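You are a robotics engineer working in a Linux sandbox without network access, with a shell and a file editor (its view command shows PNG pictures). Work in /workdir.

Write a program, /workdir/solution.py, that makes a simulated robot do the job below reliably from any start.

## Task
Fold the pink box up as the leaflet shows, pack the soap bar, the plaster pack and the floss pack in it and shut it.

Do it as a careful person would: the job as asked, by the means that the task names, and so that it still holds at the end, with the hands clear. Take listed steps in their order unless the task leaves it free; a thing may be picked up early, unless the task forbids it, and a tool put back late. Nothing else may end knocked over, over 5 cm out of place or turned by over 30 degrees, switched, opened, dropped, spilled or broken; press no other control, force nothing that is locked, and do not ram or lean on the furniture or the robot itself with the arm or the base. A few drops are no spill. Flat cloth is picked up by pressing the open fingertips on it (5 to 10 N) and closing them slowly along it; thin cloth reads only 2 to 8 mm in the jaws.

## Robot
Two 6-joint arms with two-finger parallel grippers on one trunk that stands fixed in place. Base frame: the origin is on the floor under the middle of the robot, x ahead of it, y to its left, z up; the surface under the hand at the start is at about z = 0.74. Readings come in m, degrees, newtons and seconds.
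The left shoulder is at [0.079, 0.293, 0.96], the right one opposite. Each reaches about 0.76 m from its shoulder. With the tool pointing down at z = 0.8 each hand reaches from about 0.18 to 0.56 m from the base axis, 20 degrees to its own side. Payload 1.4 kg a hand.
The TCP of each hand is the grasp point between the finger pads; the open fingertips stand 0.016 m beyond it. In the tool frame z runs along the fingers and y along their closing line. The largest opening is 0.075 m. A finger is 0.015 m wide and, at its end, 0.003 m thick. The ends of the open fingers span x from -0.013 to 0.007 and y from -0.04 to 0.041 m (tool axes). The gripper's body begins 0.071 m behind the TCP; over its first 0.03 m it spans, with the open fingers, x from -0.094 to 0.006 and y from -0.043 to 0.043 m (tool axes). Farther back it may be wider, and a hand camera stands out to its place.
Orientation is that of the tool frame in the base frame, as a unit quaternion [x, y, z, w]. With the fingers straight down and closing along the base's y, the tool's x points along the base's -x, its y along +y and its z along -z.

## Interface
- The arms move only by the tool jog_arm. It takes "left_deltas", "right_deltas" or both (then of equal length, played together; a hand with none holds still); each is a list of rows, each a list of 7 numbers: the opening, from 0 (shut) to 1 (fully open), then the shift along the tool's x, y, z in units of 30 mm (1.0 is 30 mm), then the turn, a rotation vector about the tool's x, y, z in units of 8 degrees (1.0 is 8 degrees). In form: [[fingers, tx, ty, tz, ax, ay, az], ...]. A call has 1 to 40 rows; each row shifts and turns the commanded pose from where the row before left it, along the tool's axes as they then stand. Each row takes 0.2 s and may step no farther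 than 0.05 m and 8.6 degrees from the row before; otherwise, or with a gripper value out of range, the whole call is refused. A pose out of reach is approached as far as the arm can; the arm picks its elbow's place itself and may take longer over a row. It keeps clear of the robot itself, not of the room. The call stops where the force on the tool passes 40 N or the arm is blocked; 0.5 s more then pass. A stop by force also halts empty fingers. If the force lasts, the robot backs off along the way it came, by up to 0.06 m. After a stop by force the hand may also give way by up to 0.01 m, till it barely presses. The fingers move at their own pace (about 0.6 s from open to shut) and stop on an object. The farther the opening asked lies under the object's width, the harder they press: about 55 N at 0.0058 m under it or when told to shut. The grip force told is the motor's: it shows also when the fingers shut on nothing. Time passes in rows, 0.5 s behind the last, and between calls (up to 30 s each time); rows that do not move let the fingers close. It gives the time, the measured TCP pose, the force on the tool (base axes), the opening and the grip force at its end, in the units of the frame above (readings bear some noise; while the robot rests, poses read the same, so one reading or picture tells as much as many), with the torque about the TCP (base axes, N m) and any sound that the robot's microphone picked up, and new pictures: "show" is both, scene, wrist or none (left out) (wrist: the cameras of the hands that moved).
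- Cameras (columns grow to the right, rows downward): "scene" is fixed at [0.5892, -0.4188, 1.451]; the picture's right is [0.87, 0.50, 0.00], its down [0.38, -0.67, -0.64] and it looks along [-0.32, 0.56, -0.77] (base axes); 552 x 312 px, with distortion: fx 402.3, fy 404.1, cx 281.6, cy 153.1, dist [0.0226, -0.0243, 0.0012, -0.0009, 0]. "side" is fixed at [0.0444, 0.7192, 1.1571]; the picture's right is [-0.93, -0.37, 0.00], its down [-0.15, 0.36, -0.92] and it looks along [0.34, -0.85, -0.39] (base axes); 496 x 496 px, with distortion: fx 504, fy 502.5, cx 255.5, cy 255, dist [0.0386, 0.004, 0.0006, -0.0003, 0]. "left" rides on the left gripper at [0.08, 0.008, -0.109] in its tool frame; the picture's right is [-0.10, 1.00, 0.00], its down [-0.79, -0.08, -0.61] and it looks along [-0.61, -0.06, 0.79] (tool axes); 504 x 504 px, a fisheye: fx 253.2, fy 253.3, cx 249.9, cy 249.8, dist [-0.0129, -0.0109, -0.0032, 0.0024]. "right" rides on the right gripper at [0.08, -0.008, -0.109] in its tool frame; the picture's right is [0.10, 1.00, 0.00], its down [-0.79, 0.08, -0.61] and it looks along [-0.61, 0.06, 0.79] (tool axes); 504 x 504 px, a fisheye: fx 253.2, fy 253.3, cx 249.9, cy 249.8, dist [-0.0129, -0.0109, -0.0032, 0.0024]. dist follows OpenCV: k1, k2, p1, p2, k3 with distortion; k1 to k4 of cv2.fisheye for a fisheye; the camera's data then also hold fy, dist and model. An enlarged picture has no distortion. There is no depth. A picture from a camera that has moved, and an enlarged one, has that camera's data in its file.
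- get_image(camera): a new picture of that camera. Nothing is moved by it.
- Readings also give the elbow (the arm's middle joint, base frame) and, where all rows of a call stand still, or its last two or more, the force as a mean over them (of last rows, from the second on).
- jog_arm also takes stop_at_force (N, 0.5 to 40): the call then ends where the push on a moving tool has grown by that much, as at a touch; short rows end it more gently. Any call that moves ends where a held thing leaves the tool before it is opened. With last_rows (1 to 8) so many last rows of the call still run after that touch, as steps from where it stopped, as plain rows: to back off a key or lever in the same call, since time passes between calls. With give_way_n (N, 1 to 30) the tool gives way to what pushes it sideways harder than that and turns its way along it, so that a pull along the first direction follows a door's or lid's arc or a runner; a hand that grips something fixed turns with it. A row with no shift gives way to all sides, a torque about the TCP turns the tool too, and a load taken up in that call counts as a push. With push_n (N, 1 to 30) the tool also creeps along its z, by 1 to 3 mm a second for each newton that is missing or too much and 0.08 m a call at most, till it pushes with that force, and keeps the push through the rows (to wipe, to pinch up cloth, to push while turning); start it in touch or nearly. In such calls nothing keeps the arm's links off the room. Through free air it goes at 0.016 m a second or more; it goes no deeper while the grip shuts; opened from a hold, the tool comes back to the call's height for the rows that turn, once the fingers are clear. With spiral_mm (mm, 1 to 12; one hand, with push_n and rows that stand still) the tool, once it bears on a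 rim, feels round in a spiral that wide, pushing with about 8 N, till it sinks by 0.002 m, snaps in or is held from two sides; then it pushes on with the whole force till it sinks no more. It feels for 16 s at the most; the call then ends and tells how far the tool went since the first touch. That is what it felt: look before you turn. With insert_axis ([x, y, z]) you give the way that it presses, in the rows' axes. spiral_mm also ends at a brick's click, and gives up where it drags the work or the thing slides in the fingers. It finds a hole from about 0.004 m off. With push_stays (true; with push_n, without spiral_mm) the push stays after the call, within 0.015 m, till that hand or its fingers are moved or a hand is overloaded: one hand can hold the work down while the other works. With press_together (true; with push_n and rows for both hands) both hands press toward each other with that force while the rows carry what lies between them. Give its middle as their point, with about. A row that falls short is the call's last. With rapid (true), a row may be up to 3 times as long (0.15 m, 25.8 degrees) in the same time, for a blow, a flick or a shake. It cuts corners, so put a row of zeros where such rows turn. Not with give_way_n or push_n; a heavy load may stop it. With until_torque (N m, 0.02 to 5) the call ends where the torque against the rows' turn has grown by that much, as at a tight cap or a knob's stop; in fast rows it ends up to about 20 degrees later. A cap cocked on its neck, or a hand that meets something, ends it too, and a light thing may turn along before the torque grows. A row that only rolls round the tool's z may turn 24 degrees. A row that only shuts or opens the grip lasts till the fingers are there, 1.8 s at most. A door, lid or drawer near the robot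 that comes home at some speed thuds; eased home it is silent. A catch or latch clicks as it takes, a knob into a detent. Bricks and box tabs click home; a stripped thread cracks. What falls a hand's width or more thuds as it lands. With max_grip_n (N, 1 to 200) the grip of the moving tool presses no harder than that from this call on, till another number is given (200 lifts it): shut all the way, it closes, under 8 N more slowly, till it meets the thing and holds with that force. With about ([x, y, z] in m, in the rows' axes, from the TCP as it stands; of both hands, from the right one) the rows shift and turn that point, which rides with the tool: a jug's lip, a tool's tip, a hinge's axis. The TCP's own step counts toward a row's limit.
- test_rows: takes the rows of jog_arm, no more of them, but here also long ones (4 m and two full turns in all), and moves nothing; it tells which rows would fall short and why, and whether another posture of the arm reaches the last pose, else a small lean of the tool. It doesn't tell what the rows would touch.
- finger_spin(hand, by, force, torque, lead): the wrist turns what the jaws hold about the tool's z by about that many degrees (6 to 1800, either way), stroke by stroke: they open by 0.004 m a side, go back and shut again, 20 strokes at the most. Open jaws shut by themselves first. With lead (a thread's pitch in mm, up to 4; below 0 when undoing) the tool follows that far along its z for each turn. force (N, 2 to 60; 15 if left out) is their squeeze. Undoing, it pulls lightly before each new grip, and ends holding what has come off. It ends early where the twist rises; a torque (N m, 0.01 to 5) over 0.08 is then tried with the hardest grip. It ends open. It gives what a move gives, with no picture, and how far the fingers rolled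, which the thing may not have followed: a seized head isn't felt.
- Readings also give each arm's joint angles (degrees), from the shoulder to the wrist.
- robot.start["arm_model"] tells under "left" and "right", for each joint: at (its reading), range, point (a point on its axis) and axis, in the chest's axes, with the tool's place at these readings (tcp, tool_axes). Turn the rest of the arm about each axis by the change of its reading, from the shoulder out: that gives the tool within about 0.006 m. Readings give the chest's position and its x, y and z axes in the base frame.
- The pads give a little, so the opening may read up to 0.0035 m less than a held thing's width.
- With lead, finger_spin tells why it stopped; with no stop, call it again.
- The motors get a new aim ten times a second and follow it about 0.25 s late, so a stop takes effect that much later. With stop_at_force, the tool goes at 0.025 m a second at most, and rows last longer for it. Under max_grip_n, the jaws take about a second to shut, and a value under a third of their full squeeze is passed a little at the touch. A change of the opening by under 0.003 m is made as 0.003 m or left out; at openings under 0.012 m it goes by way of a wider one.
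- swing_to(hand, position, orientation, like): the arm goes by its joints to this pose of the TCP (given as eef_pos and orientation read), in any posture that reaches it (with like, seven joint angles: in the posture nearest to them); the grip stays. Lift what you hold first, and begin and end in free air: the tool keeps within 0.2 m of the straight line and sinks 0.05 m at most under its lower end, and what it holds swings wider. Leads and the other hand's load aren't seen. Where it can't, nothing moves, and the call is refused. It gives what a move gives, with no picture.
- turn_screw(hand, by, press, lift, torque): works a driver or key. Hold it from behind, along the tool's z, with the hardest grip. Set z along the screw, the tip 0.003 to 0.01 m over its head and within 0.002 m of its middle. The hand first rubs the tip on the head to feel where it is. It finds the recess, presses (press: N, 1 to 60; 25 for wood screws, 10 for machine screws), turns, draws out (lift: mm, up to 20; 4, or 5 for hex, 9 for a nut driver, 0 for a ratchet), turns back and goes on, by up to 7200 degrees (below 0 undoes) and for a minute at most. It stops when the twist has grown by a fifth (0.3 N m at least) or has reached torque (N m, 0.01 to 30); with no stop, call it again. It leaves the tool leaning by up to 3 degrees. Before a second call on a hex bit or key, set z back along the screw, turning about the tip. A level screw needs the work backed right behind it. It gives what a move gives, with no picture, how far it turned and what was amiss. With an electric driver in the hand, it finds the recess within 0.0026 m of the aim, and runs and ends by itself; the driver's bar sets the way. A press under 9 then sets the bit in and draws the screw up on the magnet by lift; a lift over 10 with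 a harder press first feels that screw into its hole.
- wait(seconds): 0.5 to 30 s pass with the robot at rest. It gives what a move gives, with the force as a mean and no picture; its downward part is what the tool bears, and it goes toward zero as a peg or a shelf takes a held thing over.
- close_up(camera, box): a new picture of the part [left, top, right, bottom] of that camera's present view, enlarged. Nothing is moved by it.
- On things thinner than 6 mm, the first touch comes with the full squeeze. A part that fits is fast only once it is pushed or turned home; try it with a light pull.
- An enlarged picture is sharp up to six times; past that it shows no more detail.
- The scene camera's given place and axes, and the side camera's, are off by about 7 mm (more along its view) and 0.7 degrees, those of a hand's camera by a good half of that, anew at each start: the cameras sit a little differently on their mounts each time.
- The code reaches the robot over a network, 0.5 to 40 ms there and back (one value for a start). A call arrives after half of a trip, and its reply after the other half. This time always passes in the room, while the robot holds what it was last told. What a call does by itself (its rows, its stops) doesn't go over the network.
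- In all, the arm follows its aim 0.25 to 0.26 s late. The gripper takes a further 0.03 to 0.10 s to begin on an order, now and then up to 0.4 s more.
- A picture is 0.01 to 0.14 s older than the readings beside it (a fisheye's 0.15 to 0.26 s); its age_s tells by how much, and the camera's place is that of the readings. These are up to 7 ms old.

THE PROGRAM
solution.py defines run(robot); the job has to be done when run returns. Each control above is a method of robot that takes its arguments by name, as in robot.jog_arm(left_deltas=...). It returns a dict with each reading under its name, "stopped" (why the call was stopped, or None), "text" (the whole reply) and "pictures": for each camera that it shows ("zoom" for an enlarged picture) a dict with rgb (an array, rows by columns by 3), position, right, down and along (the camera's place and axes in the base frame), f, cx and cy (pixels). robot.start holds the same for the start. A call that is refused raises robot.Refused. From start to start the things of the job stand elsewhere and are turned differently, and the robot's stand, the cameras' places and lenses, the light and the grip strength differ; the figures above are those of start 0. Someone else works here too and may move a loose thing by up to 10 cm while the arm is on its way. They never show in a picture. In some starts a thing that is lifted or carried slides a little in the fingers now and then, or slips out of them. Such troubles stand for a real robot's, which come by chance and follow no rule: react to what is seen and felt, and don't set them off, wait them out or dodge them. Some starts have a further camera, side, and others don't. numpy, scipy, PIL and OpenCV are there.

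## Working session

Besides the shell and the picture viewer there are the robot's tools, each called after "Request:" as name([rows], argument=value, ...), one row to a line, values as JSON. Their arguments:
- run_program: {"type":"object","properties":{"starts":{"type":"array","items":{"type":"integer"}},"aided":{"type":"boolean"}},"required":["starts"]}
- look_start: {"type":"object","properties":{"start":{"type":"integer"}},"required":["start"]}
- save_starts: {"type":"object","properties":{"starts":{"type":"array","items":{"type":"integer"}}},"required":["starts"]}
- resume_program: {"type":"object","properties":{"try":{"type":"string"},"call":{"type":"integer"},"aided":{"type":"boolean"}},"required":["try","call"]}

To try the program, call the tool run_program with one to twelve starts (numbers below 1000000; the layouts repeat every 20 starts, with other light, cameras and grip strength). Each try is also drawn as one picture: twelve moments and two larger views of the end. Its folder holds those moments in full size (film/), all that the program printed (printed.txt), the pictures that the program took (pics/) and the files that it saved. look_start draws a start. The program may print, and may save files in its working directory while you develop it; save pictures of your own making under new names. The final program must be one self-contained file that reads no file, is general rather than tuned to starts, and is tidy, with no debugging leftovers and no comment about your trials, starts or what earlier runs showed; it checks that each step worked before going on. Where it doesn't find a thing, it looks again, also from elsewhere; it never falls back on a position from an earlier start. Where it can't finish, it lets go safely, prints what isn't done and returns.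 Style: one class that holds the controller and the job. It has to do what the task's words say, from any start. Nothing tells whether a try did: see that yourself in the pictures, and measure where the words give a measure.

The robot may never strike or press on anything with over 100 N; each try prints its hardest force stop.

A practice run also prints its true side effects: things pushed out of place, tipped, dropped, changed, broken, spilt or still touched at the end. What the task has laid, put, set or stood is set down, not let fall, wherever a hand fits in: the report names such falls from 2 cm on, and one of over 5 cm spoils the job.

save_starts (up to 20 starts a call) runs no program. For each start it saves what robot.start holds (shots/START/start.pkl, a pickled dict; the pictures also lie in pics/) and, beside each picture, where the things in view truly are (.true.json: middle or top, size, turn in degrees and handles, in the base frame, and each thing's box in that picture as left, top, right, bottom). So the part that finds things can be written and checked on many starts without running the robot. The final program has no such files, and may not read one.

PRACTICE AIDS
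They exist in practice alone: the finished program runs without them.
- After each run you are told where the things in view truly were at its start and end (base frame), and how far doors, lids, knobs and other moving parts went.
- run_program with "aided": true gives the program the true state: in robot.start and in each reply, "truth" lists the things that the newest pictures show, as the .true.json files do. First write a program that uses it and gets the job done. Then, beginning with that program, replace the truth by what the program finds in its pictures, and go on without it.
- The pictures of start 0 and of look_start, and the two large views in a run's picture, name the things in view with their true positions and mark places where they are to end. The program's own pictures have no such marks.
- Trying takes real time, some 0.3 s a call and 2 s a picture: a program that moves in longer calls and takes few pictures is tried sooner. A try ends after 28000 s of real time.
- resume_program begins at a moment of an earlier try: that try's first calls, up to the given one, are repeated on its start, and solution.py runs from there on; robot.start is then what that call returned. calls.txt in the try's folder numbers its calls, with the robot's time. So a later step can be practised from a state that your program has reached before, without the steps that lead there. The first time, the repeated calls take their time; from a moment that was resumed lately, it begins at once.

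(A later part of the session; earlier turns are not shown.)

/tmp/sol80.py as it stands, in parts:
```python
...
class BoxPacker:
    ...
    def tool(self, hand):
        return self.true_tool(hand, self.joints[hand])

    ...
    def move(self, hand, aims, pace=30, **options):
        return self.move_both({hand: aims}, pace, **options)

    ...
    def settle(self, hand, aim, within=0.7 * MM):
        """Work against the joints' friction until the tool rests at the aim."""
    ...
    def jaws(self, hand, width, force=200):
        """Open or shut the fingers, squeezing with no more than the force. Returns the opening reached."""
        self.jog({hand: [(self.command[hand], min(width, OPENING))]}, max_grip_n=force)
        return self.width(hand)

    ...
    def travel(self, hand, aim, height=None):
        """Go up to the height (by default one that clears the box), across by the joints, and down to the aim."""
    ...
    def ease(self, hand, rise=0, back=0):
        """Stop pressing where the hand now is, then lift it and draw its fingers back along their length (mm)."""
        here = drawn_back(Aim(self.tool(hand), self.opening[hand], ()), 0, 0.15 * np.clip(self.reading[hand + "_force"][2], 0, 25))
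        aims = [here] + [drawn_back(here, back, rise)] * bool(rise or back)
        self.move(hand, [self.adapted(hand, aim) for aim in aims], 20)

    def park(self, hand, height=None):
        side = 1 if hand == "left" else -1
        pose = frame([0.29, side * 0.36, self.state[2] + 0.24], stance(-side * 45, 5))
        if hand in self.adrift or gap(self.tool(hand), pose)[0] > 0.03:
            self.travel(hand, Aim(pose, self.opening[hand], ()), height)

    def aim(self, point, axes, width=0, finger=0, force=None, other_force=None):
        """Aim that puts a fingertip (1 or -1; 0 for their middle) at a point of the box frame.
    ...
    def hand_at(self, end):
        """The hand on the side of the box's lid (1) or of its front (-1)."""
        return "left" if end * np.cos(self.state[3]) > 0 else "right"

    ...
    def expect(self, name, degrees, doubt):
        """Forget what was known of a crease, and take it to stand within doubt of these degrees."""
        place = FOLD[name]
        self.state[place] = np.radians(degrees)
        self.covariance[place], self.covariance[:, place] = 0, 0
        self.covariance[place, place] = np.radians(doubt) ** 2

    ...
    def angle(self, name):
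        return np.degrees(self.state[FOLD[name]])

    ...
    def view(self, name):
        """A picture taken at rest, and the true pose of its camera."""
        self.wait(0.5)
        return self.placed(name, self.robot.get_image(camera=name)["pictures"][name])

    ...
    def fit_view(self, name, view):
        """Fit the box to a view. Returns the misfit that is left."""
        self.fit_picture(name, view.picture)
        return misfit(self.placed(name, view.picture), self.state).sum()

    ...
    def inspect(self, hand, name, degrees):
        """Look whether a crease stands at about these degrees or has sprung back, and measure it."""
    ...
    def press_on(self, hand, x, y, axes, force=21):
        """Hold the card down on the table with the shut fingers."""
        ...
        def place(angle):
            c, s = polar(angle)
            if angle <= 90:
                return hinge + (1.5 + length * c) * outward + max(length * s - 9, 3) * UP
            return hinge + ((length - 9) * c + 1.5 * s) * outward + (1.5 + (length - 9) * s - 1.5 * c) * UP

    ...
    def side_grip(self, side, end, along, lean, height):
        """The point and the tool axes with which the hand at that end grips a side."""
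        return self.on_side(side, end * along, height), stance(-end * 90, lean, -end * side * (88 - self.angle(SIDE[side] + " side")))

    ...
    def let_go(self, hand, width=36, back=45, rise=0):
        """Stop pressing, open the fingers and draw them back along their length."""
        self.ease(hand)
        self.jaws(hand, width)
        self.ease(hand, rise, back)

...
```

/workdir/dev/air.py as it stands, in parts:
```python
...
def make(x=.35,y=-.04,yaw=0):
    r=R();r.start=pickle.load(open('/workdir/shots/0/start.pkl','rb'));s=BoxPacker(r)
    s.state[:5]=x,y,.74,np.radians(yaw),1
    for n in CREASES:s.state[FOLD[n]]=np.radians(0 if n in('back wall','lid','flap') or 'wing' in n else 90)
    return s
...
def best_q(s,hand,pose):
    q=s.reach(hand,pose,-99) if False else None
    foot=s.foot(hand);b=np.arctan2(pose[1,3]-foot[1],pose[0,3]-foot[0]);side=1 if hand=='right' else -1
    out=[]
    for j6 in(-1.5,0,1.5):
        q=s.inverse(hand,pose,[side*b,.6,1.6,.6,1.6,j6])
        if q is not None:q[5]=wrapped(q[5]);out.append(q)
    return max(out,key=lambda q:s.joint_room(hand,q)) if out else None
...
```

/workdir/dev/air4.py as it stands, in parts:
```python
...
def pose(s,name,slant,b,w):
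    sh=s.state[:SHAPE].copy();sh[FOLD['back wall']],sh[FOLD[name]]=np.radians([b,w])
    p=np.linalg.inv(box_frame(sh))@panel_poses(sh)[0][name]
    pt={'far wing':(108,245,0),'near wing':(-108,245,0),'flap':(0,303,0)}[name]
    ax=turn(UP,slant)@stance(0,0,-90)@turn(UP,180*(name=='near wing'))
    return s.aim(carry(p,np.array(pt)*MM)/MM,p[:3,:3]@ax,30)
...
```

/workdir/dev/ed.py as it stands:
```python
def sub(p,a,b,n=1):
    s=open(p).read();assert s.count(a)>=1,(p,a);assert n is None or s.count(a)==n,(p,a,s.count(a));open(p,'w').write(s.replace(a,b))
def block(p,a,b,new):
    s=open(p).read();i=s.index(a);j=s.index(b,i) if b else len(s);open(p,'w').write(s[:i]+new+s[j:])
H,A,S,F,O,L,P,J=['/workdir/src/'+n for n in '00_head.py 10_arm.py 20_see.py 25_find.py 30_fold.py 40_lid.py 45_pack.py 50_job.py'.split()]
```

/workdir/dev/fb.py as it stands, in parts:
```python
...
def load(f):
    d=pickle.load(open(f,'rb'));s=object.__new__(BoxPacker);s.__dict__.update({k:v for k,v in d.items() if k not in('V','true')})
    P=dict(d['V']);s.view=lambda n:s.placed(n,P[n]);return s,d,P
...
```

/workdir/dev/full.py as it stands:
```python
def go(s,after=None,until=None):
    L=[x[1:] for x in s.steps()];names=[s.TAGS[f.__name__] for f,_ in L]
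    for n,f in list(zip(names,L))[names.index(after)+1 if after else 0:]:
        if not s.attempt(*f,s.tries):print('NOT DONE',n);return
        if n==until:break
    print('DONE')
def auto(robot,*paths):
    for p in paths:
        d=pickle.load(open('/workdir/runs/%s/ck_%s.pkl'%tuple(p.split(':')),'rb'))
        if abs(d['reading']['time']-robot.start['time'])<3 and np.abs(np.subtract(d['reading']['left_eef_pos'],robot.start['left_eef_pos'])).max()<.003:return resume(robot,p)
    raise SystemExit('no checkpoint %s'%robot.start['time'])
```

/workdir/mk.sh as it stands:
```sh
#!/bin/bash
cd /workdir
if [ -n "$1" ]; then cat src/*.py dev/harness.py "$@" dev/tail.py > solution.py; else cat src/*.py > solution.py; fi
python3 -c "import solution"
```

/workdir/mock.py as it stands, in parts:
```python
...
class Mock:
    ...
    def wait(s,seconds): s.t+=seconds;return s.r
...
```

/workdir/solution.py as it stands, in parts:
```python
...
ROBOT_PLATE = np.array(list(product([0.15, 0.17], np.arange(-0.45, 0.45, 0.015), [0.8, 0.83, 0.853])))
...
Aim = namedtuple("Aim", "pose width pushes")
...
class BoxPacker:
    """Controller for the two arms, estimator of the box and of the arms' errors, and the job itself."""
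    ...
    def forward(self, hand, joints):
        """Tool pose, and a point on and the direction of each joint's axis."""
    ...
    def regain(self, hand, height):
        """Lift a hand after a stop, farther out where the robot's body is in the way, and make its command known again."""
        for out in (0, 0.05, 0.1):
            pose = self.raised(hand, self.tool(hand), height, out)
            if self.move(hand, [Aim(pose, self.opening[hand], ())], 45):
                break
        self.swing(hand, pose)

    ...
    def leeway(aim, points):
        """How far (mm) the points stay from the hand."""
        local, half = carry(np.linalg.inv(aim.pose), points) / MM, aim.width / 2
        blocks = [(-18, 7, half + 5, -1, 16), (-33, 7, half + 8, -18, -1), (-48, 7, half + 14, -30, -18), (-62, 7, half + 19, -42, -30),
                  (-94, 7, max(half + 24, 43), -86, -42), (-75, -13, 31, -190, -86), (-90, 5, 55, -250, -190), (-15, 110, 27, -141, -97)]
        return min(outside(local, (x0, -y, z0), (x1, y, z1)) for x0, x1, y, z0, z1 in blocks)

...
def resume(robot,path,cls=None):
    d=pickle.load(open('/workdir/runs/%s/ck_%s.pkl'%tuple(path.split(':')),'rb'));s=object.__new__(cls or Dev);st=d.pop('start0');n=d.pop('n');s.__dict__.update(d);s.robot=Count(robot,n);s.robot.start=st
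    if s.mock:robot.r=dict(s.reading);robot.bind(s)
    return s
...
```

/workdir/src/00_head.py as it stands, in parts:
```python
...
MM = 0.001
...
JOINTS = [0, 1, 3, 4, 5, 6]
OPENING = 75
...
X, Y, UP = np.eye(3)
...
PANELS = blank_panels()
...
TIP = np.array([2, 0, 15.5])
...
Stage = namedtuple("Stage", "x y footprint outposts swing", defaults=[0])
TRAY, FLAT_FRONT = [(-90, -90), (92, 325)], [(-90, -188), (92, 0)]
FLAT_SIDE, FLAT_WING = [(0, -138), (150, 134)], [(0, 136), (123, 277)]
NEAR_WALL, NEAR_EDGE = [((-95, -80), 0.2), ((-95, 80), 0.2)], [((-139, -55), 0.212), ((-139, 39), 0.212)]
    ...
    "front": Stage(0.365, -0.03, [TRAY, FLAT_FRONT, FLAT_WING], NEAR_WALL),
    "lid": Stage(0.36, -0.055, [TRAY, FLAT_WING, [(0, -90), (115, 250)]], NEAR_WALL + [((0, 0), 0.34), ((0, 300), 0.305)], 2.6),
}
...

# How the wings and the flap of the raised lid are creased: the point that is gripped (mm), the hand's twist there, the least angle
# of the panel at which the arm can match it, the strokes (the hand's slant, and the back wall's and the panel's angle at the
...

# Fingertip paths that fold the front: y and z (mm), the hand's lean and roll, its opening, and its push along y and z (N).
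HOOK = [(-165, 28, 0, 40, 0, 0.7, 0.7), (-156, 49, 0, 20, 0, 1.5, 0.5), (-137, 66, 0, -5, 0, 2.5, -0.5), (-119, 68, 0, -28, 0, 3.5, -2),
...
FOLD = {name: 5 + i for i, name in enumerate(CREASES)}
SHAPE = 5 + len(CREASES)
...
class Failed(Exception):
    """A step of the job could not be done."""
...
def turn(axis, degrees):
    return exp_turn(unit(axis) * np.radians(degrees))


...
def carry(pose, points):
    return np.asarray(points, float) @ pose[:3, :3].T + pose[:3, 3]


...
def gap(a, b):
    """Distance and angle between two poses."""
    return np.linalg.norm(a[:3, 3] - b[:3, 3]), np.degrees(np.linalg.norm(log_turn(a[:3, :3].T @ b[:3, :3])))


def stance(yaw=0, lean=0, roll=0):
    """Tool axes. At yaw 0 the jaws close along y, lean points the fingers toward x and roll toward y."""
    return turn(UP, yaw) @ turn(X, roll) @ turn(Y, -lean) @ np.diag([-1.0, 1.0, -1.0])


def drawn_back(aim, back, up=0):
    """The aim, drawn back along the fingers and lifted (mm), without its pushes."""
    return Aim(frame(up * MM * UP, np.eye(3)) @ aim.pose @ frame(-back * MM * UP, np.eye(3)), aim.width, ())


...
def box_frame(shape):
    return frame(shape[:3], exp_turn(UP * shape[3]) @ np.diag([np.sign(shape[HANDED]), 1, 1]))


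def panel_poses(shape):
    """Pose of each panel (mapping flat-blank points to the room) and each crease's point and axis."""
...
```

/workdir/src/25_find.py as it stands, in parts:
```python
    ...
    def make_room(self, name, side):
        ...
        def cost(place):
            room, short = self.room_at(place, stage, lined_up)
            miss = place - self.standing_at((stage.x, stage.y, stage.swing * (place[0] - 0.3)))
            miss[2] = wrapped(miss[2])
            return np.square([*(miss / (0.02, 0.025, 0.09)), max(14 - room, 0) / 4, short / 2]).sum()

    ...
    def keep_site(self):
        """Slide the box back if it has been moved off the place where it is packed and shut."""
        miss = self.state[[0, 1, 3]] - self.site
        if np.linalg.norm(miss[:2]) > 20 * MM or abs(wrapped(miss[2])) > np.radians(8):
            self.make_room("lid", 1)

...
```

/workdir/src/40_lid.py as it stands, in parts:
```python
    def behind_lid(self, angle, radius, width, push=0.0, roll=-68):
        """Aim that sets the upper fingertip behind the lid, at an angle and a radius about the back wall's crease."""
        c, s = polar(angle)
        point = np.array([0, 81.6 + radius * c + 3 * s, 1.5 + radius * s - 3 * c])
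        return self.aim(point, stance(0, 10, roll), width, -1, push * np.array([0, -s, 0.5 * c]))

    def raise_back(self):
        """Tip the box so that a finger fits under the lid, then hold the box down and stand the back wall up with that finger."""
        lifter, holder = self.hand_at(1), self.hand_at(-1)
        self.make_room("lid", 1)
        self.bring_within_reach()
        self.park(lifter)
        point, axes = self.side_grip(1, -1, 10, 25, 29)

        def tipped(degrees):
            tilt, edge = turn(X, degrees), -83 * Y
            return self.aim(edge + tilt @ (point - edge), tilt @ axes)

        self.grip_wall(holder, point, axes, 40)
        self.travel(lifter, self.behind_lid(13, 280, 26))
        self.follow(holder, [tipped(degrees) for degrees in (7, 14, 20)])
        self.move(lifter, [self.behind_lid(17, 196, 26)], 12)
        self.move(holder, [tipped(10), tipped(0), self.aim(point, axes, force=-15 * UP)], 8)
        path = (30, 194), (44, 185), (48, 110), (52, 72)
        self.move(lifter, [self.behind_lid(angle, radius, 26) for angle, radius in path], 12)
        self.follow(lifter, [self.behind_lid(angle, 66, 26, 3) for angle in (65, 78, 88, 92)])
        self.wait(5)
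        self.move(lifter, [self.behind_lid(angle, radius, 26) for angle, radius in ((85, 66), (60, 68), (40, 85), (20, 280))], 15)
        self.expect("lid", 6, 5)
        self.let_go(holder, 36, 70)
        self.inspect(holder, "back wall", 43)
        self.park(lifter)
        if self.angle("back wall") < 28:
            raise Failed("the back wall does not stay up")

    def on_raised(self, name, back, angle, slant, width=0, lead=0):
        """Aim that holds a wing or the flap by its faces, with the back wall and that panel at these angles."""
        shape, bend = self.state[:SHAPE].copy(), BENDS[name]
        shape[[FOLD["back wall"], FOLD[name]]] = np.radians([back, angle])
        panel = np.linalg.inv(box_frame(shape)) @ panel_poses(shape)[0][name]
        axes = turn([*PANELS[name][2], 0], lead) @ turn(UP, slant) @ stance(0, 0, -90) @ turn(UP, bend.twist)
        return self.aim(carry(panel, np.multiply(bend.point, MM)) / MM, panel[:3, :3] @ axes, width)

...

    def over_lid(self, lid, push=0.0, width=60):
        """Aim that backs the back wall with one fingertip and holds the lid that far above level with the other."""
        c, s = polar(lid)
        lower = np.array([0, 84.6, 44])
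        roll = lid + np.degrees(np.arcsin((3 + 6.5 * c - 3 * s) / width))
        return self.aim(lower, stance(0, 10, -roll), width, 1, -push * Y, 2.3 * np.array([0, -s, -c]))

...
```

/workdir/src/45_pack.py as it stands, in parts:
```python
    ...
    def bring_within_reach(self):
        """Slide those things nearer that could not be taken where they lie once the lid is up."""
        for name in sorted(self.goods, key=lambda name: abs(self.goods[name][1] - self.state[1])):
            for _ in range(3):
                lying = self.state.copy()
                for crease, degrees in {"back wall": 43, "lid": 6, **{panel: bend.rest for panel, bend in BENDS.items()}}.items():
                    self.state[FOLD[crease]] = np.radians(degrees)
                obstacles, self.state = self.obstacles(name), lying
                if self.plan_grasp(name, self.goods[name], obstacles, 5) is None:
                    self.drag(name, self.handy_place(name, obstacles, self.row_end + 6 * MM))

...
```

Request:
resume_program(try="082_start89", call=521)

```text
start 89: the program ran to its end; ended at 827 s after 240 calls; force stops 0; side effects: postbox is still touched; picture: runs/083_start89/film.png
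truly, at the start (base frame, m): pink box middle [0.413, -0.05, 0.741], turned 0.0 degrees; soap bar middle [0.602, 0.194, 0.75], turned -98.0 degrees; pink box inside top [0.413, -0.048, 0.743], turned 0.0 degrees; plaster pack middle [0.596, 0.064, 0.749], turned -96.0 degrees; floss pack middle [0.607, -0.034, 0.749], turned -93.0 degrees; pink box left side middle [0.302, -0.05, 0.741], turned to 0.0 degrees (shut 90.0, open 0.0); pink box left front ear middle [0.302, -0.158, 0.741], turned to -0.0 degrees (shut 90.0, open 0.0); pink box front wall middle [0.413, -0.156, 0.741], turned to -0.0 degrees (shut 90.0, open 0.0); pink box wall top middle [0.413, -0.184, 0.741], turned to -0.0 degrees (shut 90.0, open 0.0); pink box left lid wing middle [0.312, 0.16, 0.741], turned to 0.0 degrees (shut 90.0, open 0.0); pink box left back ear middle [0.302, 0.056, 0.741], turned to 0.0 degrees (shut 90.0, open 0.0); pink box inner wall middle [0.413, -0.212, 0.741], turned to 0.0 degrees (shut 90.0, open 0.0); pink box lid middle [0.413, 0.157, 0.741], turned to 0.0 degrees (shut 90.0, open 0.0); pink box back wall middle [0.413, 0.056, 0.741], turned to -0.0 degrees (shut 90.0, open 0.0); pink box right side middle [0.524, -0.05, 0.741], turned to 0.0 degrees (shut 90.0, open 0.0); pink box lid flap middle [0.412, 0.254, 0.741], turned to 0.0 degrees (shut 90.0, open 0.0)
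truly, at the end (base frame, m): pink box middle [0.358, -0.058, 0.741], turned 7.0 degrees; soap bar middle [0.577, 0.198, 0.75], turned -74.0 degrees; pink box inside top [0.358, -0.056, 0.743], turned 7.0 degrees; plaster pack middle [0.555, 0.066, 0.749], turned -71.0 degrees; floss pack middle [0.553, -0.06, 0.749], turned -93.0 degrees; pink box inner wall middle [0.367, -0.132, 0.768], turned to 99.1 degrees (shut 90.0, open 0.0); pink box front wall middle [0.368, -0.139, 0.766], turned to 89.5 degrees (shut 90.0, open 0.0); pink box wall top middle [0.368, -0.136, 0.791], turned to 79.9 degrees (shut 90.0, open 0.0); pink box right side middle [0.444, -0.048, 0.766], turned to 90.3 degrees (shut 90.0, open 0.0); pink box left side middle [0.272, -0.068, 0.766], turned to 88.7 degrees (shut 90.0, open 0.0); pink box right back ear middle [0.408, 0.024, 0.766], turned to 95.3 degrees (shut 90.0, open 0.0); pink box left back ear middle [0.29, 0.012, 0.767], turned to 91.2 degrees (shut 90.0, open 0.0); pink box left front ear middle [0.31, -0.142, 0.767], turned to 89.6 degrees (shut 90.0, open 0.0); pink box back wall middle [0.347, 0.042, 0.757], turned to 38.3 degrees (shut 90.0, open 0.0); pink box left lid wing middle [0.237, 0.112, 0.821], turned to 0.2 degrees (shut 90.0, open 0.0); pink box lid flap middle [0.328, 0.197, 0.879], turned to 1.1 degrees (shut 90.0, open 0.0)
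truly, parts that move: pink box left side turns from 90 (shut) to 0 (open) degrees: 0 at the start, 0 to 88.8 on the way, 88.7 at the end; pink box left front ear turns from 90 (shut) to 0 (open) degrees: -0 at the start, -0 to 89.6 on the way, 89.6 at the end; pink box front wall turns from 90 (shut) to 0 (open) degrees: -0 at the start, -0 to 89.5 on the way, 89.5 at the end; pink box wall top turns from 90 (shut) to 0 (open) degrees: -0 at the start, -0 to 80 on the way, 79.9 at the end; pink box left lid wing turns from 90 (shut) to 0 (open) degrees: 0 at the start, 0 to 0.2 on the way, 0.2 at the end; pink box left back ear turns from 90 (shut) to 0 (open) degrees: 0 at the start, 0 to 91.2 on the way, 91.2 at the end; pink box inner wall turns from 90 (shut) to 0 (open) degrees: 0 at the start, 0 to 99.1 on the way, 99.1 at the end; pink box lid turns from 90 (shut) to 0 (open) degrees: 0 at the start, -1.6 to 10.9 on the way, -0.3 at the end
```

```bash
cd /workdir
cat > /tmp/p1.py <<'E'
import pickle,sys,re,numpy as np
sys.path.insert(0,'/workdir')
from solution import *
np.set_printoptions(precision=0,suppress=True,linewidth=200)
D=pickle.load(open('runs/083_start89/probe.pkl','rb'))
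from collections import Counter
print(Counter(re.sub(r'[\d.]+','#',d[-1])[:170] for d in D).most_common(6))
class R:pass
r=R();r.start=pickle.load(open('runs/082_start89/ck_back.pkl','rb'))['start0'];s=BoxPacker(r)
foot=s.forward('left',s.joints['left'])[1];print(foot[:2]*1000)
rows=[]
for site,par,back,pose,q,t in D:
    bad="robot's body" in t;m=re.search(r'short by ([\d.]+) m',t)
    pts=s.forward('left',q)[1]
    rows.append((bad,float(m[1])*1000 if m else 0,s.leeway(Aim(pose,par[3],()),ROBOT_PLATE),*np.degrees(q[1:3]),*pose[:3,3]*1000,*pts[4]*1000,par[3],par[1],back))
rows=np.array(rows);print(len(rows),rows[:,0].sum())
B=rows[rows[:,0]>0];G=rows[rows[:,0]==0]
print(B[np.argsort(-B[:,2])][:14]);print(G[np.argsort(G[:,2])][:10]);print(G[np.argsort(-G[:,4])][:6])
E
python3 /tmp/p1.py
```

```text
[('every row is in reach', 226), ("left hand would fall short: row # (row #: the arm would meet the robot's body; short by # m and # degrees; no clear posture reaches the last pose from here; it does with ", 8), ("left hand would fall short: row # (row #: the arm would meet the robot's body; short by # m and # degrees; no clear posture reaches the last pose from here)", 6)]
[[ 60. 300. 919.]
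 [ 77. 289. 960.]]
240 14.0
[[   1.   21.   14.  -37.  168.  203.   94.  872.  158.  168. 1026.    3.    0.    0.]
 [   1.   30.   14.  -37.  163.  188.   94.  879.  149.  152. 1046.    3.    0.    0.]
 [   1.   28.   13.  -39.  166.  189.   92.  879.  160.  167. 1039.    3.    0.    0.]
 [   1.   22.   12.  -41.  169.  200.  110.  869.  169.  187. 1028.    3.    0.    0.]
 [   1.   12.    2.  -35.  168.  201.   98.  873.  185.  188. 1027.   50.    0.    0.]
 [   1.   18.   -1.  -48.  171.  201.  146.  864.  178.  232. 1015.   50.    0.    0.]
 [   1.   17.   -2.  -35.  172.  213.  144.  858.  202.  253.  991.   72.    0.    0.]
 [   1.   22.   -4.  -38.  173.  204.  131.  860.  195.  238. 1001.   72.    0.    0.]
 [   1.   46.   -5.  -38.  170.  191.   98.  863.  154.  169. 1025.   50.    0.    0.]
 [   1.    7.   -5.  -28.  156.  199.  101.  878.  142.  118. 1050.   72.    0.    0.]
 [   1.   42.   -5.  -53.  172.  178.  114.  871.  127.  186. 1027.   50.    0.    0.]
 [   1.   21.   -5.  -25.  157.  192.   79.  882.  108.   99. 1040.   72.    0.    0.]
 [   1.   18.   -6.  -43.  165.  197.  129.  873.  138.  164. 1039.   72.    0.    0.]
 [   1.   17.   -8.  -48.  172.  209.  168.  859.  184.  262. 1002.   72.    0.    0.]]
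[[   0.    0.  -12.  -29.  170.  225.  133.  878.  227.  259. 1013.    3.  100.    0.]
 [   0.    0.    1.  -41.  166.  213.  135.  868.  163.  177. 1037.   72.    0.    0.]
 [   0.    0.    3.  -33.  155.  194.  110.  887.  151.  135. 1061.   72.    0.    0.]
 [   0.    0.    3.  -25.  156.  208.   68.  882.  161.  117. 1048.   72.    0.    0.]
 [   0.    0.    6.  -30.  162.  219.  102.  872.  150.  135. 1035.   50.    0.    0.]
 [   0.    0.    7.  -15.  144.  202.   58.  891.  134.   60. 1059.   72.    0.    0.]
 [   0.    0.    7.  -27.  169.  246.  111.  859.  194.  183. 1014.   72.    0.    0.]
 [   0.    0.    7.  -19.  163.  227.  121.  862.  241.  234.  994.   72.    0.    0.]
 [   0.    0.    8.  -27.  170.  232.  102.  864.  203.  200. 1006.   50.    0.    0.]
 [   0.    0.    8.  -37.  163.  221.  135.  870.  166.  165. 1038.   50.    0.    0.]]
[[   0.    0.  -12.  -29.  170.  225.  133.  878.  227.  259. 1013.    3.  100.    0.]
 [   0.    0.    8.  -27.  170.  232.  102.  864.  203.  200. 1006.   50.    0.    0.]
 [   0.    0.    7.  -27.  169.  246.  111.  859.  194.  183. 1014.   72.    0.    0.]
 [   0.    0.   13.  -64.  169.  207.  157.  894.  153.  234. 1041.   50.    0.   45.]
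 [   0.    0.   15.  -26.  169.  213.   72.  877.  197.  178. 1024.    3.   60.    0.]
 [   0.    0.   25.  -63.  168.  206.  152.  896.  142.  217. 1047.    3.    0.   45.]]
```

```bash
cd /workdir && sed -i 's/Aim(pose,par\[3\],())/Aim(pose,75,())/' /tmp/p1.py && python3 /tmp/p1.py | tail -n 31 | head -24; cat /tmp/m1.txt /tmp/m2.txt | grep 'start\|shift to' | sed 's/.*shift to//' | tr -d '\n' | sed 's/start /\n/g; s/\. */ /g' | head -22
```

```text
240 14.0
[[   1.   30.   -1.  -37.  163.  188.   94.  879.  149.  152. 1046.    3.    0.    0.]
 [   1.   21.   -3.  -37.  168.  203.   94.  872.  158.  168. 1026.    3.    0.    0.]
 [   1.   28.   -3.  -39.  166.  189.   92.  879.  160.  167. 1039.    3.    0.    0.]
 [   1.   17.   -4.  -35.  172.  213.  144.  858.  202.  253.  991.   72.    0.    0.]
 [   1.   22.   -4.  -38.  173.  204.  131.  860.  195.  238. 1001.   72.    0.    0.]
 [   1.   46.   -5.  -38.  170.  191.   98.  863.  154.  169. 1025.   50.    0.    0.]
 [   1.   22.   -5.  -41.  169.  200.  110.  869.  169.  187. 1028.    3.    0.    0.]
 [   1.    7.   -5.  -28.  156.  199.  101.  878.  142.  118. 1050.   72.    0.    0.]
 [   1.   12.   -5.  -35.  168.  201.   98.  873.  185.  188. 1027.   50.    0.    0.]
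 [   1.   21.   -6.  -25.  157.  192.   79.  882.  108.   99. 1040.   72.    0.    0.]
 [   1.   42.   -6.  -53.  172.  178.  114.  871.  127.  186. 1027.   50.    0.    0.]
 [   1.   18.   -6.  -43.  165.  197.  129.  873.  138.  164. 1039.   72.    0.    0.]
 [   1.   18.   -7.  -48.  171.  201.  146.  864.  178.  232. 1015.   50.    0.    0.]
 [   1.   17.   -8.  -48.  172.  209.  168.  859.  184.  262. 1002.   72.    0.    0.]]
[[   0.    0.  -12.  -29.  170.  225.  133.  878.  227.  259. 1013.    3.  100.    0.]
 [   0.    0.   -2.  -33.  167.  221.  151.  858.  211.  245. 1004.    3.    0.    0.]
 [   0.    0.   -1.  -30.  162.  219.  102.  872.  150.  135. 1035.   50.    0.    0.]
 [   0.    0.    0.  -26.  154.  197.   76.  888.  135.  104. 1054.    3.    0.    0.]
 [   0.    0.    1.  -41.  166.  213.  135.  868.  163.  177. 1037.   72.    0.    0.]
 [   0.    0.    1.  -25.  156.  208.   68.  882.  161.  117. 1048.   72.    0.    0.]
 [   0.    0.    2.  -37.  163.  221.  135.  870.  166.  165. 1038.   50.    0.    0.]
 [   0.    0.    3.  -33.  155.  194.  110.  887.  151.  135. 1061.   72.    0.    0.]
 [   0.    0.    3.  -28.  164.  209.   83.  878.  204.  179. 1029.   50.    0.    0.]

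1 [355 45 176 ] [340 90 174 ] [340 60 188 ] [335 40 180 ]
4 [375 -30 0 ] [395 -30 0 ] [395 -90 0 ] [405 -90 -6 ] [395 -40 0 ]
10 [360 -90 0 ] [380 -90 0 ] [360 -40 0 ]
11 [375 -30 0 ] [395 -30 0 ] [395 -90 0 ] [405 -90 -6 ] [395 -40 0 ]
15 [375 -30 0 ] [395 -30 0 ] [395 -90 0 ] [405 -90 -6 ] [395 -40 0 ]
18 [365 -30 0 ] [360 -90 0 ] [380 -90 0 ] [360 -40 0 ]
```

```bash
cd /workdir && sed -i 's/(108,245,0)/(104,248,0)/; s/(-108,245,0)/(-104,248,0)/' dev/air4.py && cat > dev/air5.py <<'E'
import sys;sys.path.insert(0,'/workdir/dev');sys.path.insert(0,'/workdir')
from air4 import *
from functools import lru_cache
def study(site):
    s=make(*site)
    @lru_cache(None)
    def m(name,sl,b,w,back=0,lead=0):
        A=pose(s,name,sl,b,w+lead)
        if lead:
            P=A.pose.copy();P[:3,3]+=carry(pose(s,name,sl,b,w).pose,TIP*MM)-carry(P,TIP*MM);A=A._replace(pose=P)
        A=drawn_back(A,back)._replace(width=75);q=best_q(s,'left',A.pose);p=s.leeway(A,ROBOT_PLATE)
        if q is None:return -90,'-'
        lo,hi=np.array(s.model['left']['range'],float)[JOINTS].T;lo[2]=30;d=np.minimum(np.degrees(q)-lo,hi-np.degrees(q))
        return (d.min(),'abcdef'[d.argmin()]) if p>d.min() else (p,'p')
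    o='%-19s'%(site,);n='near wing'
    for sl in(5,15,25):
        for lead in(35,45):o+=' %3.0f%s'%min([m(n,sl,40,0,45,lead),m(n,sl,40,0,0,lead),m(n,sl,40,lead)])
        o+=' %3.0f%s |'%min(m(n,sl,40,w) for w in(70,95,120))
    for sl,b in((48,26),(48,20),(44,26)):o+=' %3.0f%s'%min(m(n,sl,40,88),m(n,sl,32,120),m(n,sl,b,152))
    o+=' | far %3.0f%s %3.0f%s'%(*min(m('far wing',-8,40,w,k) for w,k in((0,45),(0,0),(60,0),(120,0))),*min(m('far wing',-48,40,w,k) for w,k in((88,45),(88,0),(120,0),(152,0))))
    o+=' fl %3.0f%s'%min(m('flap',20,40,0,45),m('flap',20,40,0),m('flap',20,33,60),m('flap',20,26,108),m('flap',20,40,62))
    return o
if __name__=='__main__':
    from multiprocessing import Pool
    for o in Pool(2).imap(study,[(x,y,a) for x,As in((.335,(-2,2)),(.35,(0,3,6)),(.37,(5,9)),(.40,(10,14))) for y in(-.09,-.06,-.03) for a in As]):print(o,flush=True)
E
time python3 dev/air5.py
```

```text
(0.335, -0.09, -2)   -7f   4f  25c |  -1p   6p  28c |  -1p   4p  29p |   5d   6d   9d | far  11d  11d fl  24d
(0.335, -0.09, 2)    -0p  -1p  20p |  -5p  -1p  20p |  -4p  -4p  20p |  12d  13d  16d | far  21d  13d fl  20d
(0.335, -0.06, -2)  -26f -13f  25c |  -2f   6p  26c |  -1p   4p  29c |   4d   5d   8d | far   6d  13d fl  30d
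(0.335, -0.06, 2)   -11f  -1p  20p |  -5p  -1p  20p |  -4p  -4p  20p |  10d  11d  13d | far  15d  15d fl  24p
(0.335, -0.03, -2)  -45f -31f  22f | -23f  -8f  26c |  -1p   4p  27c |   3d   3d   6d | far   1d  11f fl  32p
(0.335, -0.03, 2)   -35f -20f  20p |  -7f  -1p  20p |  -4p  -4p  20p |   8d   9d  11d | far  10d  16f fl  24p
(0.35, -0.09, 0)     -2f   9f  26c |   4p   7p  29c |  -2p   7p  33p |   5d   6d   9d | far  12d  10d fl  22d
(0.35, -0.09, 3)      3p   8p  23c |   0p   3p  27c |  -4p   2p  28p |  10d  11d  14d | far  20d  12d fl  19d
(0.35, -0.09, 6)     -1p  -2p  19p |  -2p  -2p  21p |  -6p  -2p  22p |  15d  17d  20d | far  27d  13d fl  16d
(0.35, -0.06, 0)    -19f  -7f  26c |   4p   7p  27c |  -2p   7p  30c |   4d   5d   8d | far   7d  12d fl  28d
(0.35, -0.06, 3)     -8f   4f  22c |   0p   3p  25c |  -4p   2p  28p |   9d   9d  12d | far  14d  14d fl  25d
(0.35, -0.06, 6)     -1p  -2p  19p |  -2p  -2p  21p |  -6p  -2p  22p |  13d  14d  17d | far  21d  15d fl  22d
(0.35, -0.03, 0)    -38f -25f  25f | -15f  -2f  26c |  -2p   7p  28c |   3d   3d   6d | far   1d  12f fl  35d
(0.35, -0.03, 3)    -30f -16f  23c |  -3f   3p  24c |  -4p   2p  27c |   7d   7d  10d | far   9d  16d fl  31d
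(0.35, -0.03, 6)    -19f  -6f  19p |  -2p  -2p  21p |  -6p  -2p  22p |  11d  11d  14d | far  15d  17d fl  26p
(0.37, -0.09, 5)      6p  12c  25c |   3p   8p  29c |  -1p   5p  35c |  10d  11d  14d | far  21d  10d fl  17d
(0.37, -0.09, 9)      3p   4p  21c |  -2p   2p  26p |  -4p   2p  26p |  16d  18d  21d | far  30d  12d fl  13d
(0.37, -0.06, 5)     -2f   9f  24c |   3p   8p  27c |  -1p   5p  31c |   8d   8d  12d | far  15d  12d fl  23d
(0.37, -0.06, 9)      3p   4p  20c |  -2p   2p  24c |  -4p   2p  26p |  14d  15d  18d | far  24d  14d fl  19d
(0.37, -0.03, 5)    -22f  -9f  24c |   3p   8p  25c |  -1p   5p  29c |   6d   6d   9d | far   9d  14d fl  29d
(0.37, -0.03, 9)     -6f   4p  19c |  -2p   2p  23c |  -4p   2p  26p |  12d  12d  15d | far  18d  16d fl  24d
(0.4, -0.09, 10)     10p  13c  26c |   9p  14p  31c |   4p  10p  38c |  12d  14d  17d | far  27d   7d fl  11d
(0.4, -0.09, 14)      6p  10p  23c |   0p   8p  30c |   0p   5p  33p |  20d  22d  25d | far  36d  10d fl   7d
(0.4, -0.06, 10)      9c  11c  24c |   8c  12c  29c |   4p  10p  34c |  10d  11d  14d | far  21d  10d fl  17d
(0.4, -0.06, 14)      6c   8c  21c |   0p   8p  27c |   0p   5p  33p |  17d  18d  22d | far  30d  13d fl  13d
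(0.4, -0.03, 10)     -3f   8f  23c |   6c  10c  27c |   4p  10p  31c |   8d   8d  11d | far  15d  12d fl  23d
(0.4, -0.03, 14)      5c   7c  20c |   0p   8p  24c |   0p   5p  30c |  14d  15d  18d | far  23d  14d fl  19d
real	0m5.441s
user	0m10.362s
sys	0m0.099s
```

```bash
cd /workdir && sed -i "s/sh\[FOLD\['back wall'\]\],sh\[FOLD\[name\]\]=np.radians(\[b,w\])/sh[[FOLD['back wall'],FOLD['lid'],FOLD[name]]]=np.radians([*b,w])/" dev/air4.py && python3 - <<'E'
s=open('/workdir/dev/air5.py').read()
i=s.index("    o='%-19s'");j=s.index("if __name__")
s=s[:i]+'''    o='%-19s'%(site,);n='near wing';U=(40,16);D=(36,-10);Rr=(40,5)
    for sl in(5,15):
        for lead in(25,35,45):o+=' %3.0f%s'%min([m(n,sl,U,0,45,lead),m(n,sl,U,0,0,lead),m(n,sl,U,lead)])
        o+=' %3.0f%s |'%min([m(n,sl,U,70,45),m(n,sl,(39,10),95),m(n,sl,(38,4),120)])
    o+=' n2 %3.0f%s %3.0f%s'%(*min(m(n,47,U,70,45),m(n,47,U,70)),*min(m(n,47,(38,3),110),m(n,47,D,152),m(n,47,Rr,92),m(n,47,Rr,92,45)))
    o+=' | far %3.0f%s'%min(m('far wing',-8,Rr,w,k) for w,k in((0,45),(0,0),(60,0),(120,0)))
    for lead in(15,30):o+=' %3.0f%s'%min(m('far wing',-47,Rr,w,k,l) for w,k,l in((70,45,lead),(70,0,lead),(120,0,0),(152,0,0),(92,45,0)))
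    o+=' fl %3.0f%s'%min(m('flap',20,Rr,0,45),m('flap',20,Rr,0),m('flap',20,(33,0),60),m('flap',20,(28,0),108),m('flap',20,Rr,62))
    return o
'''+s[j:]
open('/workdir/dev/air5.py','w').write(s)
E
python3 dev/air5.py
```

```text
(0.335, -0.09, -2)    6f  16p  19p  36p |  15p  15p  18p  39d | n2  20d   5d | far  11d  -1d  11d fl  20d
(0.335, -0.09, 2)    11p  12p  12p  30p |   9p  12p  12p  29p | n2  18d  12d | far  20d   2d  12d fl  16d
(0.335, -0.06, -2)   -4f   8f  19f  36p |  13f  15p  18p  37d | n2  22d   4d | far   7d   3d  14d fl  27d
(0.335, -0.06, 2)     9f  12p  12p  30p |   9p  12p  12p  29p | n2  20d  10d | far  16d   6d  15d fl  22d
(0.335, -0.03, -2)  -16f  -4f   8f  34d |   3f  15f  18p  34d | n2  24d   3d | far   3d   6d  10f fl  31p
(0.335, -0.03, 2)    -3f   9f  12p  30p |   9p  12p  12p  29p | n2  21p   8d | far  11d   9d  15f fl  23p
(0.35, -0.09, 0)      9f  19f  22p  39p |  19p  17p  20p  40d | n2  20d   6d | far  12d  -3d   9d fl  18d
(0.35, -0.09, 3)     16p  17p  18p  36p |  13p  13p  18p  41p | n2  18d  10d | far  19d  -0d  11d fl  15d
(0.35, -0.09, 6)     12p  13p  12p  29p |   7p  13p  12p  32p | n2  16d  15d | far  25d   2d  12d fl  12d
(0.35, -0.06, 0)     -1f  11f  21f  39p |  15f  17p  20p  38d | n2  22d   4d | far   8d   2d  12d fl  24d
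(0.35, -0.06, 3)      9f  17p  18p  36p |  13p  13p  18p  39d | n2  20d   9d | far  15d   4d  14d fl  21d
(0.35, -0.06, 6)     12p  13p  12p  29p |   7p  13p  12p  32p | n2  18d  13d | far  21d   6d  15d fl  18d
(0.35, -0.03, 0)    -12f  -0f  11f  36d |   6f  17f  20p  35d | n2  23d   3d | far   3d   5d  11f fl  31d
(0.35, -0.03, 3)     -3f   9f  18p  36p |  13p  13p  18p  36d | n2  22d   7d | far  10d   7d  15f fl  27d
(0.35, -0.03, 6)      8f  13p  12p  29p |   7p  13p  12p  32p | n2  20d  11d | far  16d   8d  17d fl  24d
(0.37, -0.09, 5)     18f  19p  25p  36p |  18p  19p  19p  41d | n2  17d  10d | far  19d  -4d   8d fl  12d
(0.37, -0.09, 9)     13p  16p  18p  32p |  10p  13p  16p  40p | n2  14d  17d | far  28d   0d  10d fl   9d
(0.37, -0.06, 5)     10f  19p  25p  36p |  18p  19p  19p  40d | n2  20d   8d | far  15d   1d  12d fl  19d
(0.37, -0.06, 9)     13p  16p  18p  32p |  10p  13p  16p  40p | n2  17d  14d | far  23d   4d  13d fl  15d
(0.37, -0.03, 5)      0f  11f  22f  36p |  17c  19p  19p  38d | n2  22d   6d | far  10d   4d  14d fl  25d
(0.37, -0.03, 9)     13f  16p  18p  32p |  10p  13p  16p  39d | n2  19d  12d | far  18d   7d  15d fl  21d
(0.4, -0.09, 10)     24p  28p  31p  38p |  20p  22p  30p  42d | n2  14d  13d | far  25d -11d   5d fl   7d
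(0.4, -0.09, 14)     21p  21p  25p  29p |  16p  21p  24p  43d | n2  11d  17d | far  33d  -4d   7d fl   3d
(0.4, -0.06, 10)     18f  27c  30c  38p |  20p  22p  30p  41d | n2  17d  10d | far  20d  -3d   9d fl  13d
(0.4, -0.06, 14)     21p  21p  25p  29p |  16p  21p  24p  42d | n2  15d  17d | far  28d   1d  11d fl   9d
(0.4, -0.03, 10)     10f  20f  27c  38p |  20c  22p  28c  40d | n2  20d   8d | far  15d   1d  12d fl  19d
(0.4, -0.03, 14)     21c  21p  25p  29p |  16p  21p  24p  40d | n2  17d  14d | far  23d   4d  13d fl  15d
```

```bash
cd /workdir && cat > /tmp/e2.py <<'E'
exec(open('dev/ed.py').read())
block(L,'    def on_raised(','    def over_lid(','''    def on_raised(self, bend, angles, width=0, lead=0):
        """Aim that holds a wing or the flap by its faces, with the back wall, the lid and that panel at these angles."""
        shape = self.state[:SHAPE].copy()
        shape[[FOLD["back wall"], FOLD["lid"], FOLD[bend.panel]]] = np.radians(angles)
        panel = np.linalg.inv(box_frame(shape)) @ panel_poses(shape)[0][bend.panel]
        axes = turn([*PANELS[bend.panel][2], 0], lead) @ turn(UP, bend.slant) @ stance(0, 0, -90) @ turn(UP, bend.twist)
        return self.aim(carry(panel, np.multiply(bend.point, MM)) / MM, panel[:3, :3] @ axes, width)

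    def bend(self, hand, bend):
        """Take a wing or the flap of the raised lid by its faces, and turn it about its crease so far that this sets."""
        first = np.array([self.angle(name) for name in ("back wall", "lid", bend.panel)])
        lead = max(bend.least - first[2], 0)
        width = min(44 + 0.6 * lead, OPENING)
        self.travel(hand, drawn_back(self.on_raised(bend, first, width, lead), 45))
        self.fit_view(hand, self.view(hand))
        ready = self.on_raised(bend, first, width, lead)
        self.move(hand, [drawn_back(ready, 30), ready], 15)
        self.settle(hand, ready, 1.5 * MM)
        if self.jaws(hand, 0, 40) < 0.8:
            raise Failed(f"the {bend.panel} is not between the fingers")
        stroke = [self.on_raised(bend, angles) for angles in np.linspace(first + (0, 0, lead), bend.top, 8)]
        self.move(hand, stroke, 10)
        self.settle(hand, stroke[-1], 0)
        self.wait(3)
        if self.width(hand) < 0.8 or gap(self.tool(hand), stroke[-1].pose)[1] > 8:
            raise Failed(f"the {bend.panel} has not been taken all the way")
        self.move(hand, [self.on_raised(bend, angles) for angles in np.linspace(bend.top, bend.rest, 4)], 10)
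        self.let_go(hand, 36, 50)
        for name, degrees in zip(("back wall", "lid", bend.panel), bend.rest):
            self.expect(name, degrees, 4)

    def fold_lid(self):
        """Crease the wings and the flap while the other hand holds the base down."""
        bender, holder = self.hand_at(1), self.hand_at(-1)
        self.keep_site()
        self.park(bender)
        self.press_on(holder, 0, 15, stance(90, 33), 18)
        for bend in BENDS:
            if self.angle(bend.panel) < bend.rest[2] - 8:
                self.bend(bender, bend)
                self.inspect(holder, bend.panel, bend.rest[2])
            if self.angle(bend.panel) < bend.rest[2] - 18:
                raise Failed(f"the {bend.panel} does not stay in")
        self.park(bender)
        self.ease(holder, 70)

''')
sub(L,'self.side_grip(1, -1, 10, 25, 29)','self.side_grip(1, -1, 36, 34, 29)')
sub(L,'path = (30, 194), (44, 185), (48, 110), (52, 72)','path = (30, 194), (44, 185), (48, 125), (54, 90)')
sub(L,'self.behind_lid(angle, 66, 26, 3) for angle in (65, 78, 88, 92)','self.behind_lid(angle, 90, 26, 2) for angle in (68, 84, 98, 108)')
sub(L,'((85, 66), (60, 68), (40, 85), (20, 280))','((90, 90), (65, 90), (42, 95), (20, 280))')
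sub(L,'self.expect("lid", 6, 5)','self.expect("lid", 14, 5)')
block(H,'# How the wings and the flap of the raised','# Fingertip paths that','''# The strokes that crease the wings and the flap of the raised lid: the point that is gripped (mm), the hand's slant and twist there,
# the panel's least angle that the arm can match, and the angles of back wall, lid and panel at the stroke's top and at rest.
Bend = namedtuple("Bend", "panel point slant twist least top rest")
BENDS = [
    Bend("near wing", (-104, 248, 0), 10, 180, 40, (38, 8, 118), (40, 14, 68)),
    Bend("near wing", (-104, 248, 0), 47, 180, 0, (36, -10, 154), (40, 5, 91)),
    Bend("far wing", (104, 248, 0), -5, 0, 0, (38, 2, 116), (40, 4, 67)),
    Bend("far wing", (104, 248, 0), -47, 0, 100, (38, 0, 154), (39, 2, 92)),
    Bend("flap", (0, 303, 0), 20, 0, 0, (28, 2, 108), (39, 2, 62)),
]

''')
sub(F,'stage.swing * (place[0] - 0.3)','stage.swing * (place[0] - 0.32)')
sub(H,'Stage(0.36, -0.055, [TRAY, FLAT_WING, [(0, -90), (115, 250)]], NEAR_WALL + [((0, 0), 0.34), ((0, 300), 0.305)], 2.6)','Stage(0.36, -0.05, [TRAY, FLAT_WING, [(0, -90), (115, 250)]], NEAR_WALL + [((0, 0), 0.34), ((0, 300), 0.32)], 2.6)')
sub(P,'{"back wall": 43, "lid": 6, **{panel: bend.rest for panel, bend in BENDS.items()}}','{"back wall": 42, "lid": 4, **{bend.panel: bend.rest[2] for bend in BENDS}}')
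E
python3 /tmp/e2.py && cat > dev/a1.py <<'E'
def run(robot):
    s=auto(robot,'078_start89:front','078_start81:front','078_start84:front');s.verbose=2;s.tries=1;go(s,'front')
E
./mk.sh dev/m.py && python3 mock.py 0 2>&1 | grep  'shift to\|raise_back\|bend\|fold_lid\|MOCK\|FAIL' | head -30;./mk.sh dev/full.py dev/a1.py
```

```text
 S 1(355 -30 4)   shift to [355. -30.   4.]
 S 1(340 -35 2)   shift to [340. -35.   2.]
    step(s.fold_front);step(s.raise_back);step(s.fold_lid);s.packing=True;step(s.pack);s.packing=False
  File "/workdir/solution.py", line 1602, in fold_lid
    self.bend(bender, bend)
  File "/workdir/solution.py", line 1577, in bend
```

Request:
resume_program(try="078_start89", call=389, aided=true)

```text
start 89: the program ran to its end; ended at 1051 s after 282 calls; force stops 0; side effects: none; picture: runs/084_start89/film.png
truly, at the start (base frame, m): pink box middle [0.413, -0.05, 0.741], turned 0.0 degrees; soap bar middle [0.602, 0.194, 0.75], turned -98.0 degrees; pink box inside top [0.413, -0.048, 0.743], turned 0.0 degrees; plaster pack middle [0.596, 0.064, 0.749], turned -96.0 degrees; floss pack middle [0.607, -0.034, 0.749], turned -93.0 degrees; pink box left side middle [0.302, -0.05, 0.741], turned to 0.0 degrees (shut 90.0, open 0.0); pink box left front ear middle [0.302, -0.158, 0.741], turned to -0.0 degrees (shut 90.0, open 0.0); pink box front wall middle [0.413, -0.156, 0.741], turned to -0.0 degrees (shut 90.0, open 0.0); pink box wall top middle [0.413, -0.184, 0.741], turned to -0.0 degrees (shut 90.0, open 0.0); pink box left lid wing middle [0.312, 0.16, 0.741], turned to 0.0 degrees (shut 90.0, open 0.0); pink box left back ear middle [0.302, 0.056, 0.741], turned to 0.0 degrees (shut 90.0, open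 0.0); pink box inner wall middle [0.413, -0.212, 0.741], turned to 0.0 degrees (shut 90.0, open 0.0); pink box lid middle [0.413, 0.157, 0.741], turned to 0.0 degrees (shut 90.0, open 0.0); pink box back wall middle [0.413, 0.056, 0.741], turned to -0.0 degrees (shut 90.0, open 0.0); pink box right side middle [0.524, -0.05, 0.741], turned to 0.0 degrees (shut 90.0, open 0.0); pink box lid flap middle [0.412, 0.254, 0.741], turned to 0.0 degrees (shut 90.0, open 0.0)
truly, at the end (base frame, m): pink box middle [0.358, -0.056, 0.741], turned 4.0 degrees; soap bar middle [0.35, -0.014, 0.753], turned 4.0 degrees; pink box inside top [0.358, -0.054, 0.743], turned 4.0 degrees; plaster pack middle [0.326, -0.082, 0.752], turned 3.0 degrees; floss pack middle [0.397, -0.082, 0.752], turned -85.0 degrees; thread guard middle [0.337, -0.387, 0.762], turned 0.0 degrees; thread guard middle [0.337, -0.473, 0.762], turned 0.0 degrees; guard board middle [0.38, -0.43, 0.752], turned -90.0 degrees; thread guard middle [0.423, -0.387, 0.756], turned 0.0 degrees; thread guard middle [0.423, -0.473, 0.756], turned 0.0 degrees; pink box wall top middle [0.364, -0.134, 0.791], turned to 79.9 degrees (shut 90.0, open 0.0); pink box front wall middle [0.364, -0.137, 0.766], turned to 89.5 degrees (shut 90.0, open 0.0); pink box inner wall middle [0.363, -0.13, 0.768], turned to 99.1 degrees (shut 90.0, open 0.0); pink box lid flap middle [0.363, -0.126, 0.764], turned to 85.3 degrees (shut 90.0, open 0.0); spare wheel middle [0.54, -0.37, 0.752], turned 0.0 degrees; spare wheel middle [0.54, -0.495, 0.752], turned 0.0 degrees
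truly, parts that move: pink box left side turns from 90 (shut) to 0 (open) degrees: 0 at the start, 0 to 89.7 on the way, 89.7 at the end; pink box left front ear turns from 90 (shut) to 0 (open) degrees: -0 at the start, -0 to 89.6 on the way, 89.6 at the end; pink box front wall turns from 90 (shut) to 0 (open) degrees: -0 at the start, -0 to 90.5 on the way, 89.5 at the end; pink box wall top turns from 90 (shut) to 0 (open) degrees: -0 at the start, -0 to 80 on the way, 79.9 at the end; pink box left lid wing turns from 90 (shut) to 0 (open) degrees: 0 at the start, 0 to 152.7 on the way, 89.1 at the end; pink box left back ear turns from 90 (shut) to 0 (open) degrees: 0 at the start, 0 to 102.4 on the way, 90.2 at the end; pink box inner wall turns from 90 (shut) to 0 (open) degrees: 0 at the start, 0 to 99.1 on the way, 99.1 at the end; pink box lid turns from 90 (shut) to 0 (open) degrees: 0 at the start, -8.2 to 94.5 on the way, 94.5 at the end
```

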